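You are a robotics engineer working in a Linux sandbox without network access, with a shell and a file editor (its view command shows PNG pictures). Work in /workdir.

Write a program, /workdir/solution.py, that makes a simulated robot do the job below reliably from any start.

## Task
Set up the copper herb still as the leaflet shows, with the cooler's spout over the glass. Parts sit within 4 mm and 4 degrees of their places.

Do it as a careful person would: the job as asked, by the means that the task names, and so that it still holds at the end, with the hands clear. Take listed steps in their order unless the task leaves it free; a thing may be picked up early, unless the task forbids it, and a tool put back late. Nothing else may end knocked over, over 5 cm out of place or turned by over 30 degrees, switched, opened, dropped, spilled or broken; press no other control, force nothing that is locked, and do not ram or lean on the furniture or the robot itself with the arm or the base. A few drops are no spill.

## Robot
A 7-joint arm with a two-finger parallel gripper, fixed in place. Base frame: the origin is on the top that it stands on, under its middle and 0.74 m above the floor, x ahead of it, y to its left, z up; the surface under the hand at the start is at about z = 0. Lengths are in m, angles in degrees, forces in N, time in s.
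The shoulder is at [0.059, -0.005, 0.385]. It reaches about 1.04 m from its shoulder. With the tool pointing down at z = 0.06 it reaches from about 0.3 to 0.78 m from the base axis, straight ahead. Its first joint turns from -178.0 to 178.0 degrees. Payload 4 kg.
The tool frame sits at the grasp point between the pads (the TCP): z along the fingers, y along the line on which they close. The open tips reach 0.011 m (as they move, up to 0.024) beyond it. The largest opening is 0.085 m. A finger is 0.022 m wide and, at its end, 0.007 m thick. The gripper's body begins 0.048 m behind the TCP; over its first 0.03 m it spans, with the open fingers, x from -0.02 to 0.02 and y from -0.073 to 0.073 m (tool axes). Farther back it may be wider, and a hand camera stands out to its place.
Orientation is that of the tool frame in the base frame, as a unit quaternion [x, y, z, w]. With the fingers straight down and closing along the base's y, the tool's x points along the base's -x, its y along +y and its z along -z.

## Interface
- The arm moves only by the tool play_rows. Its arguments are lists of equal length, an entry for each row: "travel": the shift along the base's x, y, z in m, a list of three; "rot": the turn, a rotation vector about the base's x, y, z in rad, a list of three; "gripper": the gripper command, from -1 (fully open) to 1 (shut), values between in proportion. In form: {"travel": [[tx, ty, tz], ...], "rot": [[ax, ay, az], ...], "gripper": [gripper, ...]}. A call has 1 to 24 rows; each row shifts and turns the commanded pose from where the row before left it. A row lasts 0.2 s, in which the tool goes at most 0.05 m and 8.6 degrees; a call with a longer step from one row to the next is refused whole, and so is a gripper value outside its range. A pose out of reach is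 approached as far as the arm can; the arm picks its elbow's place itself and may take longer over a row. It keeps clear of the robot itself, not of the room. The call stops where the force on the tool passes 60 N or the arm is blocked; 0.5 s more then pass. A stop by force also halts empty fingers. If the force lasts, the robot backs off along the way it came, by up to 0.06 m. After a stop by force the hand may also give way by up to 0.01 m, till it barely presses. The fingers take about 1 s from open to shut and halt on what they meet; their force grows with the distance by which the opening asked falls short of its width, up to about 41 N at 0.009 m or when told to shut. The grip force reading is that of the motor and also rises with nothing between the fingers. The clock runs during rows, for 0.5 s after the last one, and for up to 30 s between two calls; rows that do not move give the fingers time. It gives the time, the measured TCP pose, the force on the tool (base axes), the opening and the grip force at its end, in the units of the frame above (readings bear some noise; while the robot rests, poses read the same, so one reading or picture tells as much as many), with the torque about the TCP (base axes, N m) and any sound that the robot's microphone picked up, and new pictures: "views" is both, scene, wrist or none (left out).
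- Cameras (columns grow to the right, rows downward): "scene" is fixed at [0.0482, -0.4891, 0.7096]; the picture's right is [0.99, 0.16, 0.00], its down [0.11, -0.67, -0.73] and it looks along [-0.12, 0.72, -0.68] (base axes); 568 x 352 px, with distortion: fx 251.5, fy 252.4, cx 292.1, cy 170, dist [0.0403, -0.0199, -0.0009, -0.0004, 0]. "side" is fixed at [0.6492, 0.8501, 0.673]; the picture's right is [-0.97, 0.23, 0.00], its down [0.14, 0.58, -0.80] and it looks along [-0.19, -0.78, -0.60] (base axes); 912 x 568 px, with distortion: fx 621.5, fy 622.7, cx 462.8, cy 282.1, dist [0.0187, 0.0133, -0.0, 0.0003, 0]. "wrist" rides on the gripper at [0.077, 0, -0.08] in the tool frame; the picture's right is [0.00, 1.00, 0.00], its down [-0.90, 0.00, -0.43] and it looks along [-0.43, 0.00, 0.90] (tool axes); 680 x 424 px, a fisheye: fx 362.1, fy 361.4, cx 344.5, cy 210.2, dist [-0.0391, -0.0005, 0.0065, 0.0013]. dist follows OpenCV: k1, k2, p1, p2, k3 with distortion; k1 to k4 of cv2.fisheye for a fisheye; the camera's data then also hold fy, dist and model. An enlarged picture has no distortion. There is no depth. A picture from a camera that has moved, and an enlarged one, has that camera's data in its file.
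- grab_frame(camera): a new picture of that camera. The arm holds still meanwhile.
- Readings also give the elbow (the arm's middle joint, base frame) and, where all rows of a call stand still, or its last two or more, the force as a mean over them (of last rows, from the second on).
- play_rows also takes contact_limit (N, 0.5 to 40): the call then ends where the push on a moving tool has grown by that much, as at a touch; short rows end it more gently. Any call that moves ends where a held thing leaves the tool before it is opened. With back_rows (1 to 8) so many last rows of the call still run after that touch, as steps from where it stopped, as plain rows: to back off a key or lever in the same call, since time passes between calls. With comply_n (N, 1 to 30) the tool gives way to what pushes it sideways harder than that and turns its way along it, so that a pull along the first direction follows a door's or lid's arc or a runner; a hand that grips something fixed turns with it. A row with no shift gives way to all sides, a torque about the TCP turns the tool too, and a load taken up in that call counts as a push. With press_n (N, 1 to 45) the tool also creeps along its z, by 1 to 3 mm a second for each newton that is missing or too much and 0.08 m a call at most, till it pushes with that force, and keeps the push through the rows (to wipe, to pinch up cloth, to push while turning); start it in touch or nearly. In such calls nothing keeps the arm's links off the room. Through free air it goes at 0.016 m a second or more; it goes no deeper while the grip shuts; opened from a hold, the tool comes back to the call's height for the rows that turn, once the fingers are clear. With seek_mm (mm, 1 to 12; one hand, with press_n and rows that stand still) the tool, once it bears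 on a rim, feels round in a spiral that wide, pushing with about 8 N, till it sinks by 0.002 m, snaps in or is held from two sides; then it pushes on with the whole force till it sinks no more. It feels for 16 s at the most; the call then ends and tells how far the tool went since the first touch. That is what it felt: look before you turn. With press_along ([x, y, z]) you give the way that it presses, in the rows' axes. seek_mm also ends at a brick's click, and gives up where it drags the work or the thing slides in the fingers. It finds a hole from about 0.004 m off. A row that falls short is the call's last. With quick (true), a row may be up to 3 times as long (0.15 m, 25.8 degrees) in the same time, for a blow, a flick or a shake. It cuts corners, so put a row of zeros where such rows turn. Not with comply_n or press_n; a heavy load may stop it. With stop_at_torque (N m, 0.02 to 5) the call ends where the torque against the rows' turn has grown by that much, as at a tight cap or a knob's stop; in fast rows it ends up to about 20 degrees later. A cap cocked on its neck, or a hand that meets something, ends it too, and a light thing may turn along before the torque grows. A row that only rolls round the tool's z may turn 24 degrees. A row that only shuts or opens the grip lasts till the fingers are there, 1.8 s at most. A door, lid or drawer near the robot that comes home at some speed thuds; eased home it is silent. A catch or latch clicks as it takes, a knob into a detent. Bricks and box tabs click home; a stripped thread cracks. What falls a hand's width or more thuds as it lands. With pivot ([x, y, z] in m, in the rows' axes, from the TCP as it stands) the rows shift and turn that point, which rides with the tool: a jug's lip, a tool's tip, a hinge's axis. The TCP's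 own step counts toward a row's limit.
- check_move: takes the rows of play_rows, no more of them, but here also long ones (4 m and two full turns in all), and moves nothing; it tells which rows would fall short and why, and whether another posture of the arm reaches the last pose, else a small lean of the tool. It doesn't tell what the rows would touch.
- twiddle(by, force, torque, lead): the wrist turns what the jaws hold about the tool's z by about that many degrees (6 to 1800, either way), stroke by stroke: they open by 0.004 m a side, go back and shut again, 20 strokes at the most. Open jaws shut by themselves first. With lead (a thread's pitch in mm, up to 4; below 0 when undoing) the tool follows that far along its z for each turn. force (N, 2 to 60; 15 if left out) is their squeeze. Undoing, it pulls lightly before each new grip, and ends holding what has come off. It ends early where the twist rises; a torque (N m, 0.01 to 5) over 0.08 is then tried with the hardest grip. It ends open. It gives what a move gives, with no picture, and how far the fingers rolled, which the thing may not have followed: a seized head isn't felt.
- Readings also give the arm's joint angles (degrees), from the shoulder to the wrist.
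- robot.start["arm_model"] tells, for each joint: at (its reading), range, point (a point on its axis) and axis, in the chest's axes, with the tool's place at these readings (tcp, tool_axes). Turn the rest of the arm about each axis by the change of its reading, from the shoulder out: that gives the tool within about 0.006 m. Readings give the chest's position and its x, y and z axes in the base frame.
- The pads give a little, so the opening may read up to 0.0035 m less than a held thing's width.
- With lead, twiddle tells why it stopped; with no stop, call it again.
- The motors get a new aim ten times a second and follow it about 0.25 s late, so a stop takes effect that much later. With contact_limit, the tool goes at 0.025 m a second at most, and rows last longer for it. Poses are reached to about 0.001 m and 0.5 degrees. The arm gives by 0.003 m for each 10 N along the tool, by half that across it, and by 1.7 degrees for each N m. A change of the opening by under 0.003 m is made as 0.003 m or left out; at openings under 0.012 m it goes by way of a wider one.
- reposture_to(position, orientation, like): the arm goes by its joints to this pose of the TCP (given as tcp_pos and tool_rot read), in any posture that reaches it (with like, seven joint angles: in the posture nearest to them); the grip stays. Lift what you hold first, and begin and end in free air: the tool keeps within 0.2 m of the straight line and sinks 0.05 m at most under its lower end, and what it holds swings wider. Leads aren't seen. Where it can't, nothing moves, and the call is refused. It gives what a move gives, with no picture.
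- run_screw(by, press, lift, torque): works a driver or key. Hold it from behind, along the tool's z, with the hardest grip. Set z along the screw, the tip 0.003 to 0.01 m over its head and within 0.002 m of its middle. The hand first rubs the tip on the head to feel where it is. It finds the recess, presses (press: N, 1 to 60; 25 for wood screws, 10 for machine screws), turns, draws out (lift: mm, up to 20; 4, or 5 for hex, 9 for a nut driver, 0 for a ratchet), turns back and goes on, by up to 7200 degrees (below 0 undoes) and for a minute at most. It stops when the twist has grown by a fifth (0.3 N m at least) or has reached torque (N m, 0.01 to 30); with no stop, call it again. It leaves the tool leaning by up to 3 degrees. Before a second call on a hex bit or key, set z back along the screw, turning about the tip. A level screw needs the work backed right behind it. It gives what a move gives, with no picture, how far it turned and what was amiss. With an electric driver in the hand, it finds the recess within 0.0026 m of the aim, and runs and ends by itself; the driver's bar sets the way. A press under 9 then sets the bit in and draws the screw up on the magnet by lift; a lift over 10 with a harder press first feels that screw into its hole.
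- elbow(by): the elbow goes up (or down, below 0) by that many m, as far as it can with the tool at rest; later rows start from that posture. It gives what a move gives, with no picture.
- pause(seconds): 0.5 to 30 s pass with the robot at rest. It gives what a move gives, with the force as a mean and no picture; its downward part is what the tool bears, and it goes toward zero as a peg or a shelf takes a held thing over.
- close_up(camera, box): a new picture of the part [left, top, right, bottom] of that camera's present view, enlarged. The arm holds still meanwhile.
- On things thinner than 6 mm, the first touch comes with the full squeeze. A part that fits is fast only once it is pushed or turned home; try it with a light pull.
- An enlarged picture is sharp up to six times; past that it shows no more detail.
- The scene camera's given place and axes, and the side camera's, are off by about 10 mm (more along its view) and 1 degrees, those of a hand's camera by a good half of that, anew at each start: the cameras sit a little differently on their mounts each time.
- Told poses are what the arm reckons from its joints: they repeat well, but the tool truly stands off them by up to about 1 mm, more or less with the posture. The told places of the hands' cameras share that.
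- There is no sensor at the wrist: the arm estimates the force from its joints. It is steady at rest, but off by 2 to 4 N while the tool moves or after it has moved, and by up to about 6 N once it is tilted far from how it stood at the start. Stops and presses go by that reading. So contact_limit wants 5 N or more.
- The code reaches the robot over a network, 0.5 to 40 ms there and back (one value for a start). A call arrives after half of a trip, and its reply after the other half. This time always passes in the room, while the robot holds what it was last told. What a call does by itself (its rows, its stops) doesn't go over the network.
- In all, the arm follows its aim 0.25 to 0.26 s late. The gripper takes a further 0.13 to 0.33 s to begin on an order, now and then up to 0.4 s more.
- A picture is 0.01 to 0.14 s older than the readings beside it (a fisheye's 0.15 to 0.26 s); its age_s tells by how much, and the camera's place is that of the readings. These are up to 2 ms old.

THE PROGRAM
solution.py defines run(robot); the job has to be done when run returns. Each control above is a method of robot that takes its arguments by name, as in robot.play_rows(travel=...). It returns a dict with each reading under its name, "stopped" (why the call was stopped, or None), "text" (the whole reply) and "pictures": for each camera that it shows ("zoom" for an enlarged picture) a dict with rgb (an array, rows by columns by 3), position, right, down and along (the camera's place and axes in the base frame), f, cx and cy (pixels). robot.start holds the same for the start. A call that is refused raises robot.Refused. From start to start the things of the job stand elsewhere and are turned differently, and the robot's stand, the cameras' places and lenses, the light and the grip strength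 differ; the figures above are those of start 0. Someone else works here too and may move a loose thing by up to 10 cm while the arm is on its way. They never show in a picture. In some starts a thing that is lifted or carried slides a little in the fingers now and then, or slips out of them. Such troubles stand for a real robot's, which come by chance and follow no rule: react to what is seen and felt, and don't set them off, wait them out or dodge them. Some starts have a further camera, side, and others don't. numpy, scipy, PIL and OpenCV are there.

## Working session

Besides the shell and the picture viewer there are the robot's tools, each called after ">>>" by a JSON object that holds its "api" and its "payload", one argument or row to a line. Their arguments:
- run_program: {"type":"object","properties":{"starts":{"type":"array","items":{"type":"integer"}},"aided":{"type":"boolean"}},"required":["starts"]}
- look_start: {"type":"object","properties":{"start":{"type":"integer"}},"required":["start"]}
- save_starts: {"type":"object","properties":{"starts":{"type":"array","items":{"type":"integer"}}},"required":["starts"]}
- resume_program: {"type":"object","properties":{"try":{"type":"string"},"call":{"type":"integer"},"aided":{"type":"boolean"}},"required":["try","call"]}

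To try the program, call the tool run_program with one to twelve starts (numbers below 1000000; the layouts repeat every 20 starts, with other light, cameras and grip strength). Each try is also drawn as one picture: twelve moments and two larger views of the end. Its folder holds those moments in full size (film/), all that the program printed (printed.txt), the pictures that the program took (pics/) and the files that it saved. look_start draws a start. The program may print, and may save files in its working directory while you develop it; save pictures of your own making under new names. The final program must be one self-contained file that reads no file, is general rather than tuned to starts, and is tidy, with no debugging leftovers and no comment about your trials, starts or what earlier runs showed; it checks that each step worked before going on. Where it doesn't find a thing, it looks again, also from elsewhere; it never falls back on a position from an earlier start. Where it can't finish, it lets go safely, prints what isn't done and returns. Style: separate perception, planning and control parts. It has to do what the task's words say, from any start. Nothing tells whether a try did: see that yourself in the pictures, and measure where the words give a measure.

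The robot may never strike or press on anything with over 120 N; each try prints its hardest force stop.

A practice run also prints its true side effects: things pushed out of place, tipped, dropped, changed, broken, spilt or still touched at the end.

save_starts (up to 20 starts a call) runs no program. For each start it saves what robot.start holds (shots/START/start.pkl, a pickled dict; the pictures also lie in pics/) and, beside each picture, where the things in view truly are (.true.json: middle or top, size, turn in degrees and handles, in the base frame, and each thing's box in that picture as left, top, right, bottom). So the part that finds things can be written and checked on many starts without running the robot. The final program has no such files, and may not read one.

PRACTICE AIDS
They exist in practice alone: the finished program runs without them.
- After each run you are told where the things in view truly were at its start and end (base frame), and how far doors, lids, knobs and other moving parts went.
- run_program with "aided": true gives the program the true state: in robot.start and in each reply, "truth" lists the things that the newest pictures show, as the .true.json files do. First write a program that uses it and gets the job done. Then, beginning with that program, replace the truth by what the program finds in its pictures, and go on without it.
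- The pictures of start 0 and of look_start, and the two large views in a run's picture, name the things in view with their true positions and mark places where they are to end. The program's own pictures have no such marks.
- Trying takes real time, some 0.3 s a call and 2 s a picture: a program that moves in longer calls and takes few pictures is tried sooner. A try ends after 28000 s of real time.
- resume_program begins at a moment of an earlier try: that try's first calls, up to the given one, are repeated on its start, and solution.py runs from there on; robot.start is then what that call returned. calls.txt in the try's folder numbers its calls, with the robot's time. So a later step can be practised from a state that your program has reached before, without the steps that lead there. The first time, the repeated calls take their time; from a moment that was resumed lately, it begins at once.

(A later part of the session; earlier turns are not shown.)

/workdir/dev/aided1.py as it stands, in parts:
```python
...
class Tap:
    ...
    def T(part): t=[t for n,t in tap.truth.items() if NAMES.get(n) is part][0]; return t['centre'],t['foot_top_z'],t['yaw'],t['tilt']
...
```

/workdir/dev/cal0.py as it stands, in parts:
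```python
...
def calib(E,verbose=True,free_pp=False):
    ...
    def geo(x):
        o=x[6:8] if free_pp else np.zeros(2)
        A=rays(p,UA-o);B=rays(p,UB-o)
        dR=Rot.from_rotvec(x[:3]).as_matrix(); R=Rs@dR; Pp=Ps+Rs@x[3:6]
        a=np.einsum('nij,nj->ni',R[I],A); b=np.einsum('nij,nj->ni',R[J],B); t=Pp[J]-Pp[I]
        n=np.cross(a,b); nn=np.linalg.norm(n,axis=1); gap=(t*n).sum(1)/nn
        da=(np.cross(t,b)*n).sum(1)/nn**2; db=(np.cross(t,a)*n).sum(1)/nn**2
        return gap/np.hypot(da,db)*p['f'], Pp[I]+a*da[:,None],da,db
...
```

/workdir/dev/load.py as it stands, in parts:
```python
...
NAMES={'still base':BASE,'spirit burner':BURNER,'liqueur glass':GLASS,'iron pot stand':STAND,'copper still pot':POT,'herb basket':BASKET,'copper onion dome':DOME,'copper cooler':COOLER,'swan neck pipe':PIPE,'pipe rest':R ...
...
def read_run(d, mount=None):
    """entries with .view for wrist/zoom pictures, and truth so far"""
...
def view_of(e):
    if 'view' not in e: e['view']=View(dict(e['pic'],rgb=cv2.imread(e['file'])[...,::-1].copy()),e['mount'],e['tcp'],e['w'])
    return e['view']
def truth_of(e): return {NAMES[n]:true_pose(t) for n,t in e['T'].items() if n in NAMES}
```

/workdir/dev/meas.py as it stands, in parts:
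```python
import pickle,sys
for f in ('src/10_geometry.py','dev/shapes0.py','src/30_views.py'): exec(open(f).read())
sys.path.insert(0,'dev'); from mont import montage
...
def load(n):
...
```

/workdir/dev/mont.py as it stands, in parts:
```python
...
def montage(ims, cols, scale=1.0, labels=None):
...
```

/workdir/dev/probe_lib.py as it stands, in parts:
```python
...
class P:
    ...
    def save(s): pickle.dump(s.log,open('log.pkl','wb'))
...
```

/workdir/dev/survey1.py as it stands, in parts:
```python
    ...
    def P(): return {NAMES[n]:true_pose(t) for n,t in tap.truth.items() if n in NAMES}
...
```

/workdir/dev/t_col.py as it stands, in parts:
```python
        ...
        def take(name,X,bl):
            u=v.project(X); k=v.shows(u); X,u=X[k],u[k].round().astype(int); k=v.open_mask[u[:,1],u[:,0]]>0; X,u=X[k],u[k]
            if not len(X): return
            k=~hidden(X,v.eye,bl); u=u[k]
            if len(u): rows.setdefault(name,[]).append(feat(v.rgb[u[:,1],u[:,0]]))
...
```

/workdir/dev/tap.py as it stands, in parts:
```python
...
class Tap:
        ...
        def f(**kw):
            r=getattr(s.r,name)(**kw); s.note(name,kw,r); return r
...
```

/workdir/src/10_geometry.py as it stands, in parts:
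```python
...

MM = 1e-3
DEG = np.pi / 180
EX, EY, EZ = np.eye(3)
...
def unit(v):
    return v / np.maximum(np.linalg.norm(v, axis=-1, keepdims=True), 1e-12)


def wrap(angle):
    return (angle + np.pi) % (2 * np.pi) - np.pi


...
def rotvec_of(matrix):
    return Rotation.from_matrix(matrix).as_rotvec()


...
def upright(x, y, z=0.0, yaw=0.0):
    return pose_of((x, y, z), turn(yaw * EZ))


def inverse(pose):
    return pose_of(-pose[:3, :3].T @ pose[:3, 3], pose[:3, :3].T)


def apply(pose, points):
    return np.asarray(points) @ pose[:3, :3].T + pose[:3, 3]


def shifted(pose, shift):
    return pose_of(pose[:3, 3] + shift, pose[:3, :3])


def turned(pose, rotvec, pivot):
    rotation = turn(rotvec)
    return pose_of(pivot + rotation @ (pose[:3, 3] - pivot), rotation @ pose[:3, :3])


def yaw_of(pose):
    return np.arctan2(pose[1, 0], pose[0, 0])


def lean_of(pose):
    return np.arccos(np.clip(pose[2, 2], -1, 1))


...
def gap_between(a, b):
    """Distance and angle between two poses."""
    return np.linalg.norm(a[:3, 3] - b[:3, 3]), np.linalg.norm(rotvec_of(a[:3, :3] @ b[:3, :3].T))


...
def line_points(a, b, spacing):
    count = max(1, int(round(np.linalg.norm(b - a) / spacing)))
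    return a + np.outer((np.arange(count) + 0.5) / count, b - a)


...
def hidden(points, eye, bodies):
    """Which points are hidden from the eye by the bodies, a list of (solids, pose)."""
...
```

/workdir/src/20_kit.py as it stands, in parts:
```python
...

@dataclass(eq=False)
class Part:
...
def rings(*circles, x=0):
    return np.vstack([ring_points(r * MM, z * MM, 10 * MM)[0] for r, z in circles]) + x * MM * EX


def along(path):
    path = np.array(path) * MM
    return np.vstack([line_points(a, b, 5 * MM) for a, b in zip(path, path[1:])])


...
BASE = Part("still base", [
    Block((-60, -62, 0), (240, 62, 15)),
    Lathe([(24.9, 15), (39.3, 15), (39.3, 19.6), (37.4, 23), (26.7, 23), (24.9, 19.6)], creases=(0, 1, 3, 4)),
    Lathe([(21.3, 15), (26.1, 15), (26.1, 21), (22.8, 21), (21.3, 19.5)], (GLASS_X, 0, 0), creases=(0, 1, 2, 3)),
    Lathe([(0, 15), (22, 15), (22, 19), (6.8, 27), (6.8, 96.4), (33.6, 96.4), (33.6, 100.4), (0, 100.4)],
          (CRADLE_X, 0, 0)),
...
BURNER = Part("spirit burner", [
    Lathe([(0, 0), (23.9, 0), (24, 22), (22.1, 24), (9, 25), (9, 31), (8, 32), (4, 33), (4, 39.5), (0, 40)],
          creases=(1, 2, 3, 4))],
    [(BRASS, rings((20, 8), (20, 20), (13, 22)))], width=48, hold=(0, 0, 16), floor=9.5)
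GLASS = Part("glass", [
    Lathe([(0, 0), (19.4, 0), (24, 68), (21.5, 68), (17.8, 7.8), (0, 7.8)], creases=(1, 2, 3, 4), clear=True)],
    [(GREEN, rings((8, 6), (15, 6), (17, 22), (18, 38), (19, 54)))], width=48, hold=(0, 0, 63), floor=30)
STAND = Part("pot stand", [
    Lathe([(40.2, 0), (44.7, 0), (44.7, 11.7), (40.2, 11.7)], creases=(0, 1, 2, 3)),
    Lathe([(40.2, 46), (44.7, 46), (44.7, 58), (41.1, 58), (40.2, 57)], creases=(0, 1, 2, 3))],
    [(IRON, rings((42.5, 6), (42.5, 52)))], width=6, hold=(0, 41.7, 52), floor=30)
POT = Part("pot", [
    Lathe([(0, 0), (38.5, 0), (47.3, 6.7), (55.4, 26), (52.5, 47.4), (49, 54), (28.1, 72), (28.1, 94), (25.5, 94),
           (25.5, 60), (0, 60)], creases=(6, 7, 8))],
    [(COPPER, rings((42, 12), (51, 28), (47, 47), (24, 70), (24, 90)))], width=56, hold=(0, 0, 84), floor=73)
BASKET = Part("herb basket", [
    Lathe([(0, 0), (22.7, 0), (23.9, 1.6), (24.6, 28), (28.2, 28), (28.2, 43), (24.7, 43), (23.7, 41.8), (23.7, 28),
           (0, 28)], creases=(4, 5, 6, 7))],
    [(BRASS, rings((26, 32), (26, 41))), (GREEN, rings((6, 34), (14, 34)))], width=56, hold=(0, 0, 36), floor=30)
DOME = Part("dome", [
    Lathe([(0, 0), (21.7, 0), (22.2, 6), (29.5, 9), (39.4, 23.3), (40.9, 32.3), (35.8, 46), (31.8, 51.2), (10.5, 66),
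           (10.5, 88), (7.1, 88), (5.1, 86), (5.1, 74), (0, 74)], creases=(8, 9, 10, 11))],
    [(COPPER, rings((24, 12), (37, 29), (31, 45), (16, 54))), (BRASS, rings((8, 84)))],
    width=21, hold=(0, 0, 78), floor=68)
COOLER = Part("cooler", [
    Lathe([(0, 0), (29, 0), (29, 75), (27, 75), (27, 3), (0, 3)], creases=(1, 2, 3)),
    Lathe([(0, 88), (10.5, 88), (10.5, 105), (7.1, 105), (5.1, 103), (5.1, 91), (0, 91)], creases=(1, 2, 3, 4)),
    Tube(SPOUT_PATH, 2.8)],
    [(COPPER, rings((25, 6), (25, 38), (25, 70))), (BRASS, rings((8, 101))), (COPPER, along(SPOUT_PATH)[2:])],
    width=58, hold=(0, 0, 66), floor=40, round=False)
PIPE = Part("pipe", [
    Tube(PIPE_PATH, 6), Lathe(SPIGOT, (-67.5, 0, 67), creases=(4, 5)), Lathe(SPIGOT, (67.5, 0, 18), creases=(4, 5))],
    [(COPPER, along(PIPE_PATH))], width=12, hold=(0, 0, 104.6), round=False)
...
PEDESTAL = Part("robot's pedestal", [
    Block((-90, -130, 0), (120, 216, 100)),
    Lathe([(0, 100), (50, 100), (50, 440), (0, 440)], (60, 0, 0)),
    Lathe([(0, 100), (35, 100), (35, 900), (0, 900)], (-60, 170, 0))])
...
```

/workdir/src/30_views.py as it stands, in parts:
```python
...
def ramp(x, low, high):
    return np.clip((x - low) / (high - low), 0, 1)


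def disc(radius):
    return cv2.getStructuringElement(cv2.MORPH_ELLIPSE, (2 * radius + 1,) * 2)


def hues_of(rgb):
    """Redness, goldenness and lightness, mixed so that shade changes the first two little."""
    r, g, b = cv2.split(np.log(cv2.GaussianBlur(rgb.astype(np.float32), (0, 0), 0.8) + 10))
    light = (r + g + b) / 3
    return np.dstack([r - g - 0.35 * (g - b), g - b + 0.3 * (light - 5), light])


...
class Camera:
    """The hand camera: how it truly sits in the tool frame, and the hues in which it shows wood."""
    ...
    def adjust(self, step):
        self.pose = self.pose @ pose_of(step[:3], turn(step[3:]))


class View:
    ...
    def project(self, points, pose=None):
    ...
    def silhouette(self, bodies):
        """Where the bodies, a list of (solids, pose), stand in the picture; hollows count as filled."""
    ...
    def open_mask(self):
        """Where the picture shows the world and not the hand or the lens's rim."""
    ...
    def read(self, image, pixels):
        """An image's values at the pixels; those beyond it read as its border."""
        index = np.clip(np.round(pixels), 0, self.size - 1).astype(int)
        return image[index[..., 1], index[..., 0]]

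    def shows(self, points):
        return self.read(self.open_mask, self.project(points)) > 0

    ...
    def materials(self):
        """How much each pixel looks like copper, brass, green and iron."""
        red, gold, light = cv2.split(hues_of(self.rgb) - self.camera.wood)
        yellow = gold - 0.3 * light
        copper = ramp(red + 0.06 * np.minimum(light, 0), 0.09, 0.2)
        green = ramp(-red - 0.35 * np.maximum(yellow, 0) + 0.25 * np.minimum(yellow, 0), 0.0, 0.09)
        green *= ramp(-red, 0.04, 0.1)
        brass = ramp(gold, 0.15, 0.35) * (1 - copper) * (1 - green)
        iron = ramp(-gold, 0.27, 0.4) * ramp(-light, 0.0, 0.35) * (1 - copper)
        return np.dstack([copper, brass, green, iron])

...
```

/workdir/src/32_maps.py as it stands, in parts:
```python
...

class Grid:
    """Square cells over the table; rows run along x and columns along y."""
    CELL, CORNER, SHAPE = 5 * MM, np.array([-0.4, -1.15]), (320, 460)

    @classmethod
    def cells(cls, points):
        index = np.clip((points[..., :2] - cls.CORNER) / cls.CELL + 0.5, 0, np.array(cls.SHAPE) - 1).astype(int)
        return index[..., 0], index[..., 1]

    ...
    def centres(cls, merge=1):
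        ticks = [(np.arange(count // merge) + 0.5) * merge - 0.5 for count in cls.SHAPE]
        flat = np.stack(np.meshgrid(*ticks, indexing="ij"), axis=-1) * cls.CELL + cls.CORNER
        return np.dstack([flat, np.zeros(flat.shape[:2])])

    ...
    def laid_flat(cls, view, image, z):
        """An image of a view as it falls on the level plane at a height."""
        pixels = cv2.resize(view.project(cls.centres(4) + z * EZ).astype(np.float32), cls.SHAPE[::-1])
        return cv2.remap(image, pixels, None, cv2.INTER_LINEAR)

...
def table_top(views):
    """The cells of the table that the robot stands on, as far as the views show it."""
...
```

```bash
cd /workdir && cat > src/31_fitting.py <<'EOF'


# ======================================================================================
# Perception: laying a body's outline on the edges in the pictures
# ======================================================================================

class Outline:
    """The visible outline of a body in a view, and the picture's edges to either side of it."""
    STEP = 0.5

    def __init__(self, view, solids, pose, reach, others=()):
        self.view = view
        eye = apply(inverse(pose), view.eye)
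        spacing = max(2 * MM, 3 * np.linalg.norm(eye) / view.focal[0])
        pieces = [piece for solid in solids for piece in solid.outline(eye, spacing)]
        points, tangents, normals = (np.vstack(column) @ pose[:3, :3].T for column in zip(*pieces))
        points += pose[:3, 3]
        keep = view.shows(points)
        keep[keep] = ~hidden((points + 0.6 * MM * normals)[keep], view.eye, [(solids, pose), *others])
        self.points = points[keep]
        self.pixels = view.project(self.points)
        slope = np.stack([view.project(self.points + 1e-5 * axis) - self.pixels for axis in np.eye(3)], -1) / 1e-5
        self.along = unit(np.einsum("nij,nj->ni", slope, tangents[keep]))
        self.across = self.along[:, ::-1] * (1, -1)
        self.gain = np.einsum("ni,nij->nj", self.across, slope)
        self.scale = np.linalg.norm(self.gain, axis=1)
        if len(self.points):
            self.scan(reach)

    def scan(self, reach):
        half = int(np.ceil((reach * self.scale.max() + 3) / self.STEP))
        self.offsets = np.arange(-half, half + 1) * self.STEP
        tones, colour = self.view.tones, 0
        for slide in (-2.4, -1.2, 0, 1.2, 2.4):
            at = (self.pixels + slide * self.along)[:, None] + self.offsets[:, None] * self.across[:, None]
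            colour += cv2.remap(tones, at.astype(np.float32), None, cv2.INTER_CUBIC, borderMode=cv2.BORDER_REPLICATE)
        contrast = np.linalg.norm(ndimage.gaussian_filter1d(colour / 5, 1.2, axis=1, order=1), axis=2) / self.STEP
        self.contrast = contrast
        ridge = np.maximum(contrast - 0.8 * ndimage.uniform_filter1d(contrast, 17, axis=1), 0)
        self.strength = ridge / (ridge + 0.025)

    def rates(self, twists, pivot):
        """Pixels by which each point crosses its edge for each twist (shift, turn about the pivot)."""
        return np.hstack([self.gain, np.cross(self.points - pivot, self.gain)]) @ twists.T

    def camera_rates(self):
        return self.rates(-Camera.TOLERANCE[:, None] * np.kron(np.eye(2), self.view.pose[:3, :3].T), self.view.eye)

    def votes(self, shifts, slack):
        """Summed edge strength for each column of pixel shifts, allowing some slack (m)."""
        width = 2 * int(slack * np.median(self.scale) / self.STEP) + 1
        blurred = ndimage.uniform_filter1d(ndimage.maximum_filter1d(self.strength, width, axis=1), width, axis=1)
        index = np.clip(np.round((shifts - self.offsets[0]) / self.STEP), 0, len(self.offsets) - 1)
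        return np.take_along_axis(blurred, index.astype(int), axis=1).sum(axis=0)

    def nearest_edges(self, expected, slack):
        """For each point the offset and the merit of the likeliest edge near the expected offset."""
        left, mid, right = self.contrast[:, :-2], self.contrast[:, 1:-1], self.contrast[:, 2:]
        spread = np.maximum(slack * self.scale, 0.8)[:, None]
        closeness = np.exp(-0.5 * ((self.offsets[1:-1] - expected[:, None]) / spread) ** 2)
        merit = ((mid >= left) & (mid > right)) * self.strength[:, 1:-1] * closeness
        rows, best = np.arange(len(merit)), merit.argmax(axis=1)
        a, b, c = left[rows, best], mid[rows, best], right[rows, best]
        offset = self.offsets[best + 1] + self.STEP * np.clip(0.5 * (c - a) / np.maximum(2 * b - a - c, 1e-9), -1, 1)
        return offset, merit[rows, best]


def outlines_of(views, solids, pose, reach, others=()):
    outlines = [Outline(view, solids, pose, reach, others) for view in views]
    return [outline for outline in outlines if len(outline.points) > 12]


def best_guess(outlines, rates, spread):
    """The step, in standard deviations, that gathers most votes; spread (m) is how far one moves the body."""
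    random, count = np.random.default_rng(0), sum(len(outline.points) for outline in outlines)
    steps, width = random.uniform(-2.5, 2.5, (1500, rates[0].shape[1])), 0.35
    for _ in range(4):
        slack = max(0.6 * width * spread, 0.3 * MM)
        votes = sum(outline.votes(rate @ steps.T, slack) for outline, rate in zip(outlines, rates)) / count
        leaders = steps[np.argsort(0.002 * np.sum(steps ** 2, axis=1) - votes)[:25]]
        steps = np.clip(np.repeat(leaders, 24, axis=0) + random.normal(0, width, (600, len(leaders[0]))), -3, 3)
        width *= 0.55
    return leaders[0]


def solve_edges(outlines, rates, slack, step, expected):
    """Improves a step, in standard deviations from the expected one; also each point's merit."""
    matrix = np.vstack(rates)
    noise = np.concatenate([np.hypot(0.7, 0.4 * MM * outline.scale) for outline in outlines])
    for shrink in (1.6, 1.3, 1.0, 1.0, 1.0):
        found = [outline.nearest_edges(rate @ step, slack * shrink) for outline, rate in zip(outlines, rates)]
        offset, merit = (np.concatenate(column) for column in zip(*found))
        weighted = matrix * (merit / noise ** 2)[:, None]
        step = np.linalg.solve(weighted.T @ matrix + np.eye(len(step)), weighted.T @ offset + expected)
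    return step, merit


def freedom(shift, spin=(0, 0, 0), axes=np.eye(3)):
    """Twists of one standard deviation each, from shifts (mm) and turns (degrees) along the axes."""
    sizes = np.r_[np.multiply(shift, MM), np.multiply(spin, DEG)]
    return (sizes[:, None] * np.kron(np.eye(2), axes.T))[sizes > 0]


def sliding(part, shift, spin=3.0):
    """The freedom of a part that stands upright."""
    return freedom((shift, shift, 0), (0, 0, 0 if part.round else spin))


def twisted(pose, twist, pivot):
    return shifted(turned(pose, twist[3:], pivot), twist[:3])


@dataclass
class Sighting:
    """A fitted pose, how well edges and colours bear it out (0 to 1), and on how many points."""
    pose: np.ndarray
    edges: float = 0.0
    colour: float = 0.0
    points: int = 0


def colour_match(views, part, pose, others=()):
    """How far the part's marks show its main material."""
    material, marks = part.marks[0]
    marks, values = apply(pose, marks), []
    for view in views:
        seen = marks[view.shows(marks)]
        values += list(view.read(view.materials, view.project(seen[~hidden(seen, view.eye, others)]))[:, material])
    return float(np.mean(values)) if values else 0.0


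def fit(views, part, pose, twists, others=(), pivot=None):
    """The pose near a given one, within the freedom of the twists, that suits the pictures best."""
    pivot = apply(pose, part.centre) if pivot is None else pivot
    arms = apply(pose, part.skin[::7]) - pivot
    spread = np.linalg.norm(twists[:, None, :3] + np.cross(twists[:, None, 3:], arms), axis=2).mean(axis=1).max()
    total = np.zeros(len(twists))
    for reach, slack in ((3.5 * spread, 1.0 * MM), (3 * MM, 0.7 * MM), (2 * MM, 0.5 * MM)):
        outlines = outlines_of(views, part.solids, twisted(pose, total @ twists, pivot), reach, others)
        if not outlines:
            return Sighting(pose)
        rates = [outline.rates(twists, pivot + total @ twists[:, :3]) for outline in outlines]
        step = 0 * total if total.any() else best_guess(outlines, rates, spread)
        step, merit = solve_edges(outlines, rates, slack, step, -total)
        total = total + step
    pose = twisted(pose, total @ twists, pivot)
    return Sighting(pose, merit.mean(), colour_match(views, part, pose, others), len(merit))


def calibrate_roughly(views, camera, base):
    """Adjusts the camera's seat till all views see the base at one place, which is returned."""
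    pivot, twists = apply(base, BASE.centre), sliding(BASE, 8, 1.5)
    outlines = [outline for outline in outlines_of(views, BASE.solids, base, 30 * MM) if len(outline.points) > 120]
    if not outlines:
        return base
    rates = [outline.rates(twists, pivot) for outline in outlines]
    seen = np.concatenate([rate @ best_guess([outline], [rate], 8 * MM) for outline, rate in zip(outlines, rates)])
    matrix = np.vstack([np.hstack([outline.camera_rates(), rate]) for outline, rate in zip(outlines, rates)])
    scale = np.concatenate([outline.scale for outline in outlines]) * MM
    step = least_squares(lambda x: np.r_[(matrix @ x - seen) / scale, 2 * x], np.zeros(9), loss="soft_l1").x
    camera.adjust(step[:6] * Camera.TOLERANCE)
    return twisted(base, step[6:] @ twists, pivot)


def calibrate(views, camera, poses):
    """Adjusts the camera's seat together with the poses (a dict) of parts that stand on the table."""
    for slack in (2 * MM, 1.2 * MM, 0.7 * MM, 0.5 * MM):
        outlines, rates = [], []
        for k, (part, pose) in enumerate(poses.items()):
            others = [(other.solids, poses[other]) for other in poses if other is not part]
            for outline in outlines_of(views, part.solids, pose, 4 * slack, others):
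                own = np.zeros((len(outline.points), len(poses), 3))
                own[:, k] = outline.rates(sliding(BASE, 3, 1), pose[:3, 3])
                outlines.append(outline)
                rates.append(np.hstack([outline.camera_rates(), own.reshape(len(own), -1)]))
        zero = np.zeros(6 + 3 * len(poses))
        step = solve_edges(outlines, rates, slack, zero, zero)[0]
        camera.adjust(step[:6] * Camera.TOLERANCE)
        poses = {part: twisted(pose, own @ sliding(BASE, 3, 1), pose[:3, 3])
                 for (part, pose), own in zip(poses.items(), step[6:].reshape(-1, 3))}
    return poses
EOF
cat >> src/32_maps.py <<'EOF'


class Evidence:
    """For each small cube over the table, the share of the views that show each material at it."""
    LAYER, LAYERS, RIM = 10 * MM, 14, 40

    def __init__(self, views):
        images = [(view, view.open_mask.astype(np.float32)) for view in views]
        images = [(view, mask, (view.materials * mask[..., None]).astype(np.float32)) for view, mask in images]
        self.shares = np.zeros((4, self.LAYERS, *Grid.SHAPE), np.float32)
        for layer in range(self.LAYERS):
            z = (layer + 0.5) * self.LAYER
            seen = np.maximum(sum(Grid.laid_flat(view, mask, z) for view, mask, _ in images), min(len(views), 2))
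            self.shares[:, layer] = sum(Grid.laid_flat(view, image, z) for view, _, image in images).transpose(2, 0, 1)
            self.shares[:, layer] /= seen

    def erase(self, bodies):
        """Takes out what known bodies account for."""
        heights = cv2.dilate(Grid.heights(bodies), disc(1))
        for layer in range(self.LAYERS):
            self.shares[:, layer, (heights > 0) & (heights > (layer - 0.5) * self.LAYER)] = 0

    def mean_at(self, material, points, cells):
        """The mean share at the points, with their origin put on each of the cells."""
        layer = np.clip(points[:, 2] / self.LAYER, 0, self.LAYERS - 1).astype(int)
        row, column = np.round(points[:, :2] / Grid.CELL).astype(int).T
        offsets = (layer * Grid.SHAPE[0] + row) * Grid.SHAPE[1] + column
        return self.shares[material].take(cells[:, None] + offsets, mode="clip").mean(axis=1)

    def likely_poses(self, part, attitudes, region, count):
        """The poses in a region (cells) at which the part's colours show and stop short round it."""
        main = part.marks[0][0]
        near = cv2.dilate((self.shares[main].max(axis=0) > 0.35).astype(np.uint8), disc(10))
        cells, found = np.flatnonzero(near & region), []
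        for attitude in attitudes if len(cells) else ():
            score = np.mean([self.mean_at(material, apply(attitude, marks), cells) for material, marks in part.marks], 0)
            score -= self.mean_at(main, halo_of(apply(attitude, part.skin)), cells)
            found += [(score[k], shifted(attitude, Grid.centres().reshape(-1, 3)[cells[k]]))
                      for k in np.argsort(-score)[:150]]
        poses = []
        for score, pose in sorted(found, key=lambda entry: -entry[0]):
            if len(poses) == count or score < 0.1:
                break
            if not any(alike(part, pose, other, 20 * MM, 25 * DEG) for other in poses):
                poses.append(pose)
                print('      cand', part.name, round(score, 2), pose[:3, 3] / MM) if DEBUG else 0  # DEV
        return poses


def halo_of(points):
    """Points a little outside the widest outline of a cloud, seen from above."""
    corners = points[cv2.convexHull(points[:, :2].astype(np.float32), returnPoints=False)[:, 0]]
    rim = np.vstack([line_points(a, b, 12 * MM) for a, b in zip(corners, np.roll(corners, -1, axis=0))])
    return rim + 8 * MM * np.cross(unit(np.roll(rim, -1, axis=0) - np.roll(rim, 1, axis=0)), EZ)


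def alike(part, a, b, distance, angle):
    """Whether two poses of a part are the same to within a distance and an angle."""
    apart = np.linalg.norm(apply(a, part.centre) - apply(b, part.centre))
    return apart < distance and (lean_of(inverse(a) @ b) if part.round else gap_between(a, b)[1]) < angle


def standing(part):
    """The attitudes in which a part stands upright on the table, or the pipe on its rest."""
    return [upright(0, 0, 0, yaw) for yaw in np.arange(0, 1 if part.round else 360, 6 if part is BASE else 10) * DEG]
EOF
sed -i 's/^MM = 1e-3$/DEBUG = False  # DEV\nMM = 1e-3/' src/10_geometry.py
cat > dev/t_det.py <<'EOF'
exec(open('/workdir/dev/load.py').read())
def sh(m): f=inverse(Camera.NOMINAL)@m.pose; return np.r_[f[:3,3]/MM,rotvec_of(f[:3,:3])/DEG]
def err(p,a,b): return np.r_[(apply(a,p.centre)-apply(b,p.centre))[:2]/MM,0 if p.round else wrap(yaw_of(a)-yaw_of(b))/DEG].round(1)
for d in sys.argv[1:]:
    E,m=read_run(d); V=[view_of(e) for e in E if e['cam']=='wrist']; Z=[view_of(e) for e in E if e['cam']=='zoom']; T=truth_of(E[-1]); t=time.time()
    top=table_top(V); ev=Evidence(V); ev.erase([(PEDESTAL,np.eye(4))]); t1=time.time()-t
    b=ev.likely_poses(BASE,standing(BASE),top,1)[0]; e0=err(BASE,b,T[BASE]); t2=time.time()-t
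    b=calibrate_roughly(V+Z,m,b); s1=sh(m); b=calibrate_roughly(V+Z,m,b); s2=sh(m); P=calibrate(V+Z,m,{BASE:b}); s3=sh(m); t3=time.time()-t
    ev=Evidence(V); ev.erase([(PEDESTAL,np.eye(4)),(BASE,P[BASE])]); out=[]
    for p in (POT,DOME,COOLER,PIPE,STAND,BASKET,BURNER,GLASS):
        S=[fit(V,p,c,sliding(p,3,5),[(q.solids,x) for q,x in P.items()]) for c in ev.likely_poses(p,standing(p),top,3)]
        if not S: out.append(p.name+' NONE'); continue
        S.sort(key=lambda s:-s.edges*s.colour); P[p]=S[0].pose; ev.erase([(p,P[p])])
        wrong=[s for s in S if not alike(p,s.pose,T[p],8*MM,12*DEG)]
        out.append('%s%s e%.2f c%.2f n%d'%(p.name[-6:],' WRONG' if S[0] in wrong[:1] else '',S[0].edges,S[0].colour,S[0].points)+(' (%.2f %.2f)'%(wrong[0].edges,wrong[0].colour) if wrong else ''))
    t4=time.time()-t; P=calibrate(V+Z,m,P); np.save(d+'/cal.npy',m.pose); pickle.dump({p.name:x for p,x in P.items()},open(d+'/poses.pkl','wb'))
    print(d,'base0',e0,'t',np.round([t1,t2,t3,t4,time.time()-t],1)); print('  cal',sh(m).round(1),'d rough',(s1-sh(m)).round(1),'base only',(s3-sh(m)).round(2)); print('  '+' | '.join(out)); print('  err',*[err(p,P[p],T[p]) for p in P],flush=True)
EOF
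sed -i 's/^@dataclass$/@dataclass(eq=False)/' src/31_fitting.py; python dev/t_det.py runs/010_*
```

```text
runs/010_start12 base0 [-2.4  1.5 -1. ] t [0.8 1.5 3.3 7.6 9.7]
  cal [  2.1  -2.  -11.1  -0.4   0.2   0.1] d rough [-2.   0.8  5.1  0.2  0.4  0. ] base only [-0.19 -0.39 -0.28 -0.06  0.02 -0.  ]
  pot e0.54 c0.99 n1105 (0.20 0.83) | dome e0.53 c0.89 n447 (0.31 0.72) | cooler e0.43 c0.95 n756 (0.19 0.24) | pipe e0.56 c0.94 n793 (0.22 0.55) |  stand e0.48 c0.93 n1562 (0.14 0.29) | basket e0.51 c0.76 n776 (0.25 0.23) | burner e0.55 c0.93 n734 (0.22 0.52) | glass e0.45 c0.69 n674 (0.26 0.90)
  err [-0.2 -0.3  0.3] [-0.5 -0.3  0. ] [ 0.3 -0.5  0. ] [0.4 0.8 0.3] [-0.1 -0.8  0.2] [-0.6 -0.1  0. ] [-0.6 -0.2  0. ] [-0.4 -0.5  0. ] [ 0.7 -0.6  0. ]
runs/010_start2 base0 [-12.  -3.   1.] t [0.6 1.6 3.1 7.4 9.9]
  cal [-4.8  3.1  8.2 -0.1 -0.5  0.3] d rough [-2.4 -2.8 -3.4 -0.5  0.3  0.4] base only [ 0.1  -0.43 -0.45 -0.07 -0.03 -0.02]
  pot e0.44 c1.00 n1043 (0.19 0.64) | dome e0.54 c0.91 n605 (0.24 0.64) | cooler e0.44 c0.87 n936 (0.42 0.88) | pipe e0.47 c0.93 n494 (0.24 0.41) |  stand e0.44 c0.94 n2242 (0.18 0.53) | basket e0.44 c0.72 n739 (0.24 0.00) | burner e0.54 c0.87 n608 (0.22 0.55) | glass e0.39 c0.84 n809 (0.26 0.94)
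  err [-0.5  0.3 -0.4] [-0.8  0.7  0. ] [-1.2 -0.5  0. ] [-0.4 -0.  -0.4] [-0.9 -0.6 -0.2] [-1.1  1.4  0. ] [-0.2  0.6  0. ] [-0.9  0.8  0. ] [ 0.1 -0.2  0. ]
runs/010_start7 base0 [-8.2  7.6  3. ] t [ 0.8  1.9  4.   8.4 10.9]
  cal [  0.4  -3.1 -12.2   0.4   0.5  -0.4] d rough [-4.3  0.4  5.3  0.2  0.5 -0.2] base only [-0.31 -0.11 -0.09 -0.03  0.04  0.01]
  pot e0.45 c0.99 n1056 (0.25 0.60) | dome e0.51 c0.88 n800 (0.26 0.54) | cooler e0.37 c0.80 n997 (0.35 0.82) | pipe e0.52 c0.87 n733 (0.21 0.52) |  stand e0.49 c0.92 n1802 (0.18 0.81) | basket e0.45 c0.70 n714 (0.20 0.00) | burner e0.56 c0.91 n441 (0.23 0.56) | glass WRONG e0.24 c0.97 n533 (0.24 0.97)
  err [ 0.5 -0.7  0.4] [0.5 0.3 0. ] [ 0.8 -1.   0. ] [ 1.4 -0.9  1.1] [ 0.5 -0.3  0.6] [0.1 0.5 0. ] [0.7 0.5 0. ] [0.4 0.8 0. ] [-506.8  509.8    0. ]
runs/010_start9 base0 [-6.9 -4.   0. ] t [ 1.   2.   4.2  9.6 12.2]
  cal [-6.4 -5.  -9.   0.3  0.3 -0. ] d rough [ 1.6  0.6  2.3 -0.  -0.2 -0. ] base only [-0.6  -0.3  -0.93 -0.09  0.08  0.01]
  pot e0.50 c0.99 n903 (0.22 0.45) | dome e0.61 c0.93 n615 (0.26 0.66) | cooler e0.47 c0.89 n950 (0.45 0.88) | pipe e0.51 c0.97 n730 (0.32 0.78) |  stand e0.47 c0.92 n2061 (0.13 0.34) | basket e0.56 c0.75 n856 | burner e0.57 c0.94 n847 (0.22 0.51) | glass WRONG e0.27 c1.00 n467 (0.27 1.00)
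  err [ 1.4 -0.2 -0.4] [1.3 0.4 0. ] [1.1 0.3 0. ] [ 0.7  0.6 -0.6] [ 0.9 -0.3  0.1] [1.7 0.4 0. ] [1.9 0.6 0. ] [1.1 0.3 0. ] [627.8 637.6   0. ]
```

```bash
cd /workdir && cat > dev/t_tw.py <<'EOF'
exec(open('/workdir/dev/load.py').read())
for d in sorted(glob.glob('runs/01[01]_*')):
    E,m=read_run(d); T=truth_of(E[-1]); tw=E[-1]['T'].get('ball of twine'); R={}
    for e in E:
        if e['cam']!='wrist': continue
        v=view_of(e); h=hues_of(v.rgb)-m.wood
        for n,X in (('twine',np.array(tw['centre'])+rings((15,0),(8,0)) if tw else None),('glass',apply(T[GLASS],rings((8,30),(5,15)))),('herb',apply(T[BASKET],rings((5,36))))):
            if X is not None: R.setdefault(n,[]).extend(v.read(h,v.project(X[v.shows(X)])))
    print(d[5:],*[(n,np.percentile(np.array(r)[:,0],[10,50,90]).round(2).tolist(),np.median(r,0)[1:].round(2).tolist()) for n,r in R.items() if len(r)])
EOF
python dev/t_tw.py
```

```text
010_start12 ('twine', [-0.92, -0.87, -0.75], [-0.0, -0.9900000095367432]) ('glass', [-0.61, -0.34, -0.06], [0.029999999329447746, -0.7799999713897705]) ('herb', [-0.46, -0.43, -0.39], [0.0, -1.0499999523162842])
010_start2 ('twine', [-0.9, -0.84, -0.71], [0.019999999552965164, -0.8199999928474426]) ('glass', [-0.44, -0.33, -0.17], [-0.029999999329447746, -0.8100000023841858]) ('herb', [-0.46, -0.43, -0.05], [0.07999999821186066, -0.8399999737739563])
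010_start7 ('twine', [-0.94, -0.87, -0.74], [-0.009999999776482582, -1.1699999570846558]) ('glass', [-0.31, -0.14, -0.01], [-0.029999999329447746, -0.6600000262260437]) ('herb', [-0.48, -0.45, -0.38], [-0.05000000074505806, -1.2699999809265137])
010_start9 ('glass', [-0.32, -0.14, -0.03], [-0.009999999776482582, -0.6100000143051147]) ('herb', [-0.47, -0.43, -0.38], [-0.009999999776482582, -1.1299999952316284])
011_start0 ('glass', [-0.38, -0.11, -0.03], [-0.019999999552965164, -0.4399999976158142]) ('herb', [-0.47, -0.38, -0.21], [-0.07999999821186066, -1.1699999570846558])
011_start13 ('twine', [-0.89, -0.84, -0.67], [-0.029999999329447746, -1.1200000047683716]) ('glass', [-0.33, -0.21, -0.06], [0.029999999329447746, -0.6100000143051147]) ('herb', [-0.47, -0.43, -0.24], [-0.07000000029802322, -1.5399999618530273])
011_start14 ('twine', [-0.89, -0.84, -0.68], [-0.029999999329447746, -1.0299999713897705]) ('glass', [-0.41, -0.19, -0.05], [0.009999999776482582, -0.5600000023841858]) ('herb', [-0.45, -0.41, -0.27], [-0.07000000029802322, -1.2400000095367432])
011_start15 ('twine', [-0.95, -0.87, -0.81], [0.019999999552965164, -0.8899999856948853]) ('glass', [-0.4, -0.15, 0.22], [0.03999999910593033, -0.5699999928474426]) ('herb', [-0.5, -0.43, -0.3], [0.019999999552965164, -1.0800000429153442])
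011_start16 ('twine', [-0.88, -0.83, -0.74], [0.03999999910593033, -0.8799999952316284]) ('glass', [-0.44, -0.33, -0.1], [0.09000000357627869, -0.699999988079071]) ('herb', [-0.47, -0.43, -0.26], [0.10000000149011612, -0.949999988079071])
011_start17 ('twine', [-0.84, -0.81, -0.77], [0.07000000029802322, -0.9599999785423279]) ('glass', [-0.35, -0.25, -0.03], [0.09000000357627869, -0.5099999904632568]) ('herb', [-0.43, -0.41, -0.39], [0.10000000149011612, -0.8999999761581421])
011_start19 ('glass', [-0.32, -0.18, -0.05], [-0.029999999329447746, -0.5299999713897705]) ('herb', [-0.43, -0.4, -0.25], [0.10000000149011612, -0.699999988079071])
011_start6 ('glass', [-0.28, -0.18, -0.04], [-0.09000000357627869, -0.49000000953674316]) ('herb', [-0.39, -0.36, -0.31], [0.10999999940395355, -0.4300000071525574])
```

```bash
cd /workdir && python - <<'EOF'
s=open('src/30_views.py').read()
s=s.replace("green *= ramp(-red, 0.04, 0.1)\n","green *= ramp(-red, 0.04, 0.1) * ramp(red, -0.72, -0.58)\n")
open('src/30_views.py','w').write(s)
s=open('src/31_fitting.py').read()
s=s[:s.index('def calibrate_roughly')]+'''def calibrate(views, camera, base):
    """Adjusts the camera's seat till all views see the base at one place, which is returned."""
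    twists = sliding(BASE, 8, 1.5)
    for reach in np.array([30, 30, 8, 5, 3, 2]) * MM:
        outlines = [outline for outline in outlines_of(views, BASE.solids, base, reach) if len(outline.points) > 120]
        if not outlines:
            break
        pivot, step = apply(base, BASE.centre), np.zeros(9)
        own = [outline.rates(twists, pivot) for outline in outlines]
        rates = [np.hstack([outline.camera_rates(), rate]) for outline, rate in zip(outlines, own)]
        if reach > 10 * MM:
            seen = np.concatenate([rate @ best_guess([outline], [rate], 8 * MM) for outline, rate in zip(outlines, own)])
            matrix, scale = np.vstack(rates), np.concatenate([outline.scale for outline in outlines]) * MM
            step = least_squares(lambda x: np.r_[(matrix @ x - seen) / scale, 2 * x], step, loss="soft_l1").x
        else:
            step = solve_edges(outlines, rates, reach / 4, step, step)[0]
        camera.adjust(step[:6] * Camera.TOLERANCE)
        base = twisted(base, step[6:] @ twists, pivot)
    return base
'''
s=s.replace('''    points: int = 0

''','''    points: int = 0

    @property
    def sure(self):
        return self.edges > 0.3 and self.colour > 0.4 and self.points > 50

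''',1)
open('src/31_fitting.py','w').write(s)
s=open('src/32_maps.py').read()
s=s.replace('''        poses = []
        for score, pose in sorted(found, key=lambda entry: -entry[0]):
            if len(poses) == count or score < 0.1:
                break
            if not any(alike(part, pose, other, 20 * MM, 25 * DEG) for other in poses):
                poses.append(pose)
                print('      cand', part.name, round(score, 2), pose[:3, 3] / MM) if DEBUG else 0  # DEV
        return poses
''','''        best = []
        for score, pose in sorted(found, key=lambda entry: -entry[0]):
            if len(best) == count or score < 0.1:
                break
            if not any(alike(part, pose, other, 25 * MM, 25 * DEG) for _, other in best):
                best.append((score, pose))
        return best
''').replace('"""The poses in a region (cells) at which the part\'s colours show and stop short round it."""','"""(score, pose) for where, in a region of cells, the part\'s colours show and stop short round it."""')
s=s.replace('''def halo_of(points):''','''def clutter_heights(views, bodies):
    """How high things other than the known bodies may stand: the room through which no view sees wood."""
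    known = [(part.solids, pose) for part, pose in bodies]
    clear = [np.dstack([cv2.erode(view.bare, disc(1)), 1 - cv2.dilate(view.silhouette(known), disc(10))])
             * view.open_mask[..., None] for view in views]
    heights, filled = np.zeros((*Grid.SHAPE, 2), np.float32), np.ones((*Grid.SHAPE, 2), np.uint8)
    for z in np.arange(0, TALLEST, 0.02):
        filled = cv2.dilate(filled, disc(1)) * (sum(Grid.laid_flat(*pair, z) for pair in zip(views, clear)) == 0)
        filled = cv2.morphologyEx(filled, cv2.MORPH_OPEN, disc(2))
        heights[filled > 0] = z + 0.02
    seen = sum(Grid.laid_flat(view, view.open_mask, 0) for view in views) > 0
    return np.where((heights[..., 0] > cv2.dilate(heights[..., 1], disc(1))) | ~seen, heights[..., 0], 0)


def halo_of(points):''')
s=s.replace('''class Grid:''','''TALLEST = 0.28  # of what may stand on the table


class Grid:''')
open('src/32_maps.py','w').write(s)
EOF
cat > dev/t_det.py <<'EOF'
exec(open('/workdir/dev/load.py').read())
def sh(m): f=inverse(Camera.NOMINAL)@m.pose; return np.r_[f[:3,3]/MM,rotvec_of(f[:3,:3])/DEG]
def err(p,a,b): return np.r_[(apply(a,p.centre)-apply(b,p.centre))[:2]/MM,0 if p.round else wrap(yaw_of(a)-yaw_of(b))/DEG].round(1)
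for d in sys.argv[1:]:
    E,m=read_run(d); V=[view_of(e) for e in E if e['cam']=='wrist']; Z=[view_of(e) for e in E if e['cam']=='zoom']; T=truth_of(E[-1]); t=time.time()
    top=table_top(V); ev=Evidence(V); ev.erase([(PEDESTAL,np.eye(4))])
    c=ev.likely_poses(BASE,standing(BASE),top,2); b=c[0][1]; e0=err(BASE,b,T[BASE])
    P={BASE:calibrate(V+Z,m,b)}; s=fit(V+Z,BASE,P[BASE],sliding(BASE,1,1))
    ev=Evidence(V); ev.erase([(PEDESTAL,np.eye(4)),(BASE,P[BASE])]); out=['base s%.2f/%.2f e%.2f c%.2f'%(c[0][0],c[-1][0],s.edges,s.colour)]
    for p in (POT,DOME,COOLER,PIPE,STAND,BASKET,BURNER,GLASS):
        S=[(sc,fit(V,p,c,sliding(p,3,5),[(q.solids,x) for q,x in P.items()])) for sc,c in ev.likely_poses(p,standing(p),top,3)]
        if not S: out.append(p.name+' NONE'); continue
        S.sort(key=lambda s:-s[0]*s[1].edges); sc,s=S[0]; P[p]=s.pose; ev.erase([(p,P[p])])
        wrong=[x for x in S if not alike(p,x[1].pose,T[p],8*MM,12*DEG)]
        out.append('%s%s %.2f %.2f %.2f'%(p.name[-4:],' WRONG' if wrong and wrong[0][1] is s else '',sc,s.edges,s.colour)+(' (%.2f %.2f)'%(wrong[0][0],wrong[0][1].edges) if wrong else ''))
    np.save(d+'/cal.npy',m.pose); pickle.dump({p.name:x for p,x in P.items()},open(d+'/poses.pkl','wb'))
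    print(d[5:],'|'.join(out),'maxerr',np.abs([err(p,P[p],T[p]) for p in P]).max(0),flush=True)
EOF
cat > dev/t_clut.py <<'EOF'
exec(open('/workdir/dev/load.py').read())
ims=[]
for d in sys.argv[1:]:
    E,m=read_run(d); m.pose=np.load(d+'/cal.npy'); V=[view_of(e) for e in E if e['cam']=='wrist']; T=truth_of(E[-1]); B=list(T.items())+[(PEDESTAL,np.eye(4))]; t=time.time()
    h=clutter_heights(V,B); top=table_top(V); im=cv2.applyColorMap((h/0.3*255).astype(np.uint8),cv2.COLORMAP_JET); im[h==0]=255; im[Grid.heights(B)>0]//=2
    cv2.drawContours(im,cv2.findContours(top,cv2.RETR_LIST,cv2.CHAIN_APPROX_NONE)[0],-1,(0,0,0),1)
    for n,t in E[-1]['T'].items():
        if n not in NAMES:
            X=apply(upright(*t['centre'],t['yaw']*DEG),np.array([(1,1,0),(1,-1,0),(-1,-1,0),(-1,1,0)])*t['size']/2); cv2.polylines(im,[np.int32(Grid.cells(X)[::-1]).T.copy()],True,(255,0,255))
    ims.append(im[::-1,::-1][20:290,30:430].copy())
cv2.imwrite('v/a.jpg',montage(ims,4,1.25,[d[-7:] for d in sys.argv[1:]]))
EOF
(python dev/t_det.py runs/010_* runs/011_start{0,6} > v/o1.txt &  python dev/t_det.py runs/011_start1* > v/o2.txt; wait); cat v/o1.txt v/o2.txt; time python dev/t_clut.py runs/01[01]_*
```

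```text
010_start12 base s0.34/0.21 e0.69 c0.89|pot 0.79 0.54 0.99 (0.33 0.22)|dome 0.53 0.53 0.89 (0.31 0.30)|oler 0.28 0.44 0.95 (0.31 0.19)|pipe 0.74 0.56 0.94 (0.50 0.22)|tand 0.53 0.48 0.94 (0.20 0.13)|sket 0.83 0.51 0.76 (0.26 0.19)|rner 0.84 0.55 0.93 (0.12 0.23)|lass 0.54 0.45 0.67 (0.34 0.20) maxerr [1.  0.8 2.8]
010_start2 base s0.46/0.29 e0.66 c1.00|pot 0.79 0.44 1.00 (0.36 0.17)|dome 0.74 0.53 0.91 (0.44 0.23)|oler 0.50 0.44 0.87 (0.38 0.41)|pipe 0.87 0.47 0.93 (0.50 0.24)|tand 0.56 0.43 0.94 (0.16 0.19)|sket 0.60 0.44 0.73 (0.18 0.23)|rner 0.65 0.54 0.88 (0.22 0.23)|lass 0.68 0.39 0.84 (0.36 0.18) maxerr [1.5 1.  2. ]
010_start7 base s0.48/0.28 e0.68 c0.98|pot 0.79 0.45 0.99 (0.41 0.25)|dome 0.67 0.50 0.89 (0.47 0.22)|oler WRONG 0.44 0.35 0.82 (0.44 0.35)|pipe 0.74 0.52 0.87 (0.47 0.21)|tand 0.59 0.49 0.92 (0.33 0.18)|sket 0.66 0.45 0.70 (0.14 0.18)|rner 0.69 0.55 0.92 (0.25 0.21)|lass 0.40 0.42 0.39 (0.14 0.17) maxerr [ 9.9  3.  28.7]
010_start9 base s0.46/0.29 e0.70 c0.85|pot 0.74 0.51 0.99 (0.40 0.22)|dome 0.77 0.60 0.93 (0.39 0.25)|oler 0.42 0.47 0.89 (0.30 0.43)|pipe 0.76 0.51 0.97 (0.52 0.21)|tand 0.44 0.46 0.91 (0.22 0.13)|sket 0.53 0.55 0.74 (0.14 0.21)|rner 0.84 0.57 0.94 (0.17 0.18)|lass 0.44 0.48 0.50 (0.26 0.18) maxerr [1.9 0.7 1.4]
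011_start0 base s0.64/0.39 e0.71 c0.99|pot 0.65 0.50 0.99 (0.36 0.22)|dome 0.63 0.57 0.92 (0.31 0.25)|oler 0.33 0.45 0.86 (0.29 0.19)|pipe 0.74 0.54 0.95 (0.48 0.29)|tand 0.46 0.52 0.93 (0.22 0.12)|sket 0.44 0.54 0.50 (0.24 0.24)|rner 0.81 0.57 0.96 (0.22 0.20)|lass 0.51 0.47 0.57 (0.29 0.18) maxerr [1.3 0.8 1.2]
011_start6 base s0.60/0.40 e0.68 c0.99|pot 0.72 0.52 0.98 (0.35 0.19)|dome 0.66 0.58 0.89 (0.40 0.26)|oler 0.42 0.43 0.85 (0.35 0.40)|pipe 0.78 0.53 0.86 (0.43 0.22)|tand 0.57 0.49 0.91 (0.34 0.18)|sket 0.57 0.53 0.65 (0.22 0.22)|rner 0.63 0.60 0.91 (0.22 0.25)|lass 0.40 0.47 0.44 (0.27 0.32) maxerr [1.2 1.  0.7]
011_start13 base s0.49/0.37 e0.71 c0.86|pot 0.70 0.54 0.96 (0.34 0.23)|dome 0.57 0.54 0.79 (0.35 0.27)|oler WRONG 0.25 0.19 0.40 (0.25 0.19)|pipe 0.79 0.54 0.83 (0.47 0.18)|tand 0.57 0.51 0.90 (0.32 0.16)|sket 0.67 0.50 0.72 (0.13 0.21)|rner 0.68 0.55 0.90 (0.18 0.21)|lass 0.55 0.45 0.59 (0.27 0.15) maxerr [ 14.1   5.6 118.9]
011_start14 base s0.44/0.27 e0.58 c0.96|pot 0.69 0.38 0.97 (0.37 0.19)|dome 0.66 0.47 0.92 (0.42 0.24)|oler WRONG 0.30 0.21 0.17 (0.30 0.21)|pipe 0.79 0.47 1.00 (0.47 0.15)|tand 0.54 0.39 0.91 (0.20 0.15)|sket 0.64 0.35 0.54 (0.11 0.23)|rner 0.74 0.48 0.92 (0.18 0.18)|lass 0.60 0.33 0.69 (0.20 0.23) maxerr [195.1  80.   36.3]
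011_start15 base s0.29/0.18 e0.69 c0.99|pot 0.79 0.47 0.96 (0.31 0.24)|dome 0.68 0.59 0.89 (0.35 0.27)|oler 0.34 0.47 0.87 (0.30 0.17)|pipe 0.80 0.55 0.97 (0.43 0.24)|tand 0.54 0.49 0.96 (0.32 0.17)|sket 0.74 0.51 0.74 (0.15 0.21)|rner 0.74 0.58 0.88 (0.17 0.22)|lass 0.54 0.45 0.69 (0.24 0.19) maxerr [1.3 1.5 1. ]
011_start16 base s0.53/0.35 e0.71 c0.99|pot 0.77 0.50 0.99 (0.31 0.19)|dome 0.57 0.55 0.86 (0.38 0.25)|oler WRONG 0.30 0.43 0.92 (0.30 0.43)|pipe 0.78 0.55 0.99 (0.45 0.20)|tand 0.51 0.49 0.86 (0.17 0.16)|sket 0.75 0.51 0.86 (0.18 0.19)|rner 0.68 0.54 0.92 (0.21 0.22)|lass 0.64 0.43 0.83 (0.26 0.19) maxerr [23.  17.5 90.1]
011_start17 base s0.73/0.46 e0.65 c0.88|pot 0.84 0.47 0.99 (0.34 0.18)|dome 0.63 0.45 0.88 (0.28 0.27)|oler 0.38 0.40 0.92 (0.29 0.37)|pipe 0.76 0.48 0.93 (0.47 0.20)|tand 0.23 0.45 0.42 (0.19 0.14)|sket 0.81 0.47 0.83 (0.18 0.20)|rner 0.79 0.50 0.91 (0.13 0.20)|lass 0.52 0.41 0.61 (0.33 0.15) maxerr [1.2 1.9 0.3]
011_start19 base s0.60/0.32 e0.63 c1.00|pot 0.67 0.38 0.98 (0.38 0.21)|dome 0.82 0.47 0.89 (0.57 0.24)|oler 0.50 0.37 0.81 (0.47 0.35)|pipe 0.84 0.42 0.95 (0.53 0.31)|tand 0.42 0.45 0.82 (0.24 0.16)|sket 0.45 0.41 0.71 (0.14 0.24)|rner 0.52 0.49 0.89 (0.27 0.22)|lass 0.45 0.41 0.48 (0.20 0.19) maxerr [2.2 1.1 0.9]
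real	0m8.541s
user	0m9.479s
sys	0m0.733s
```

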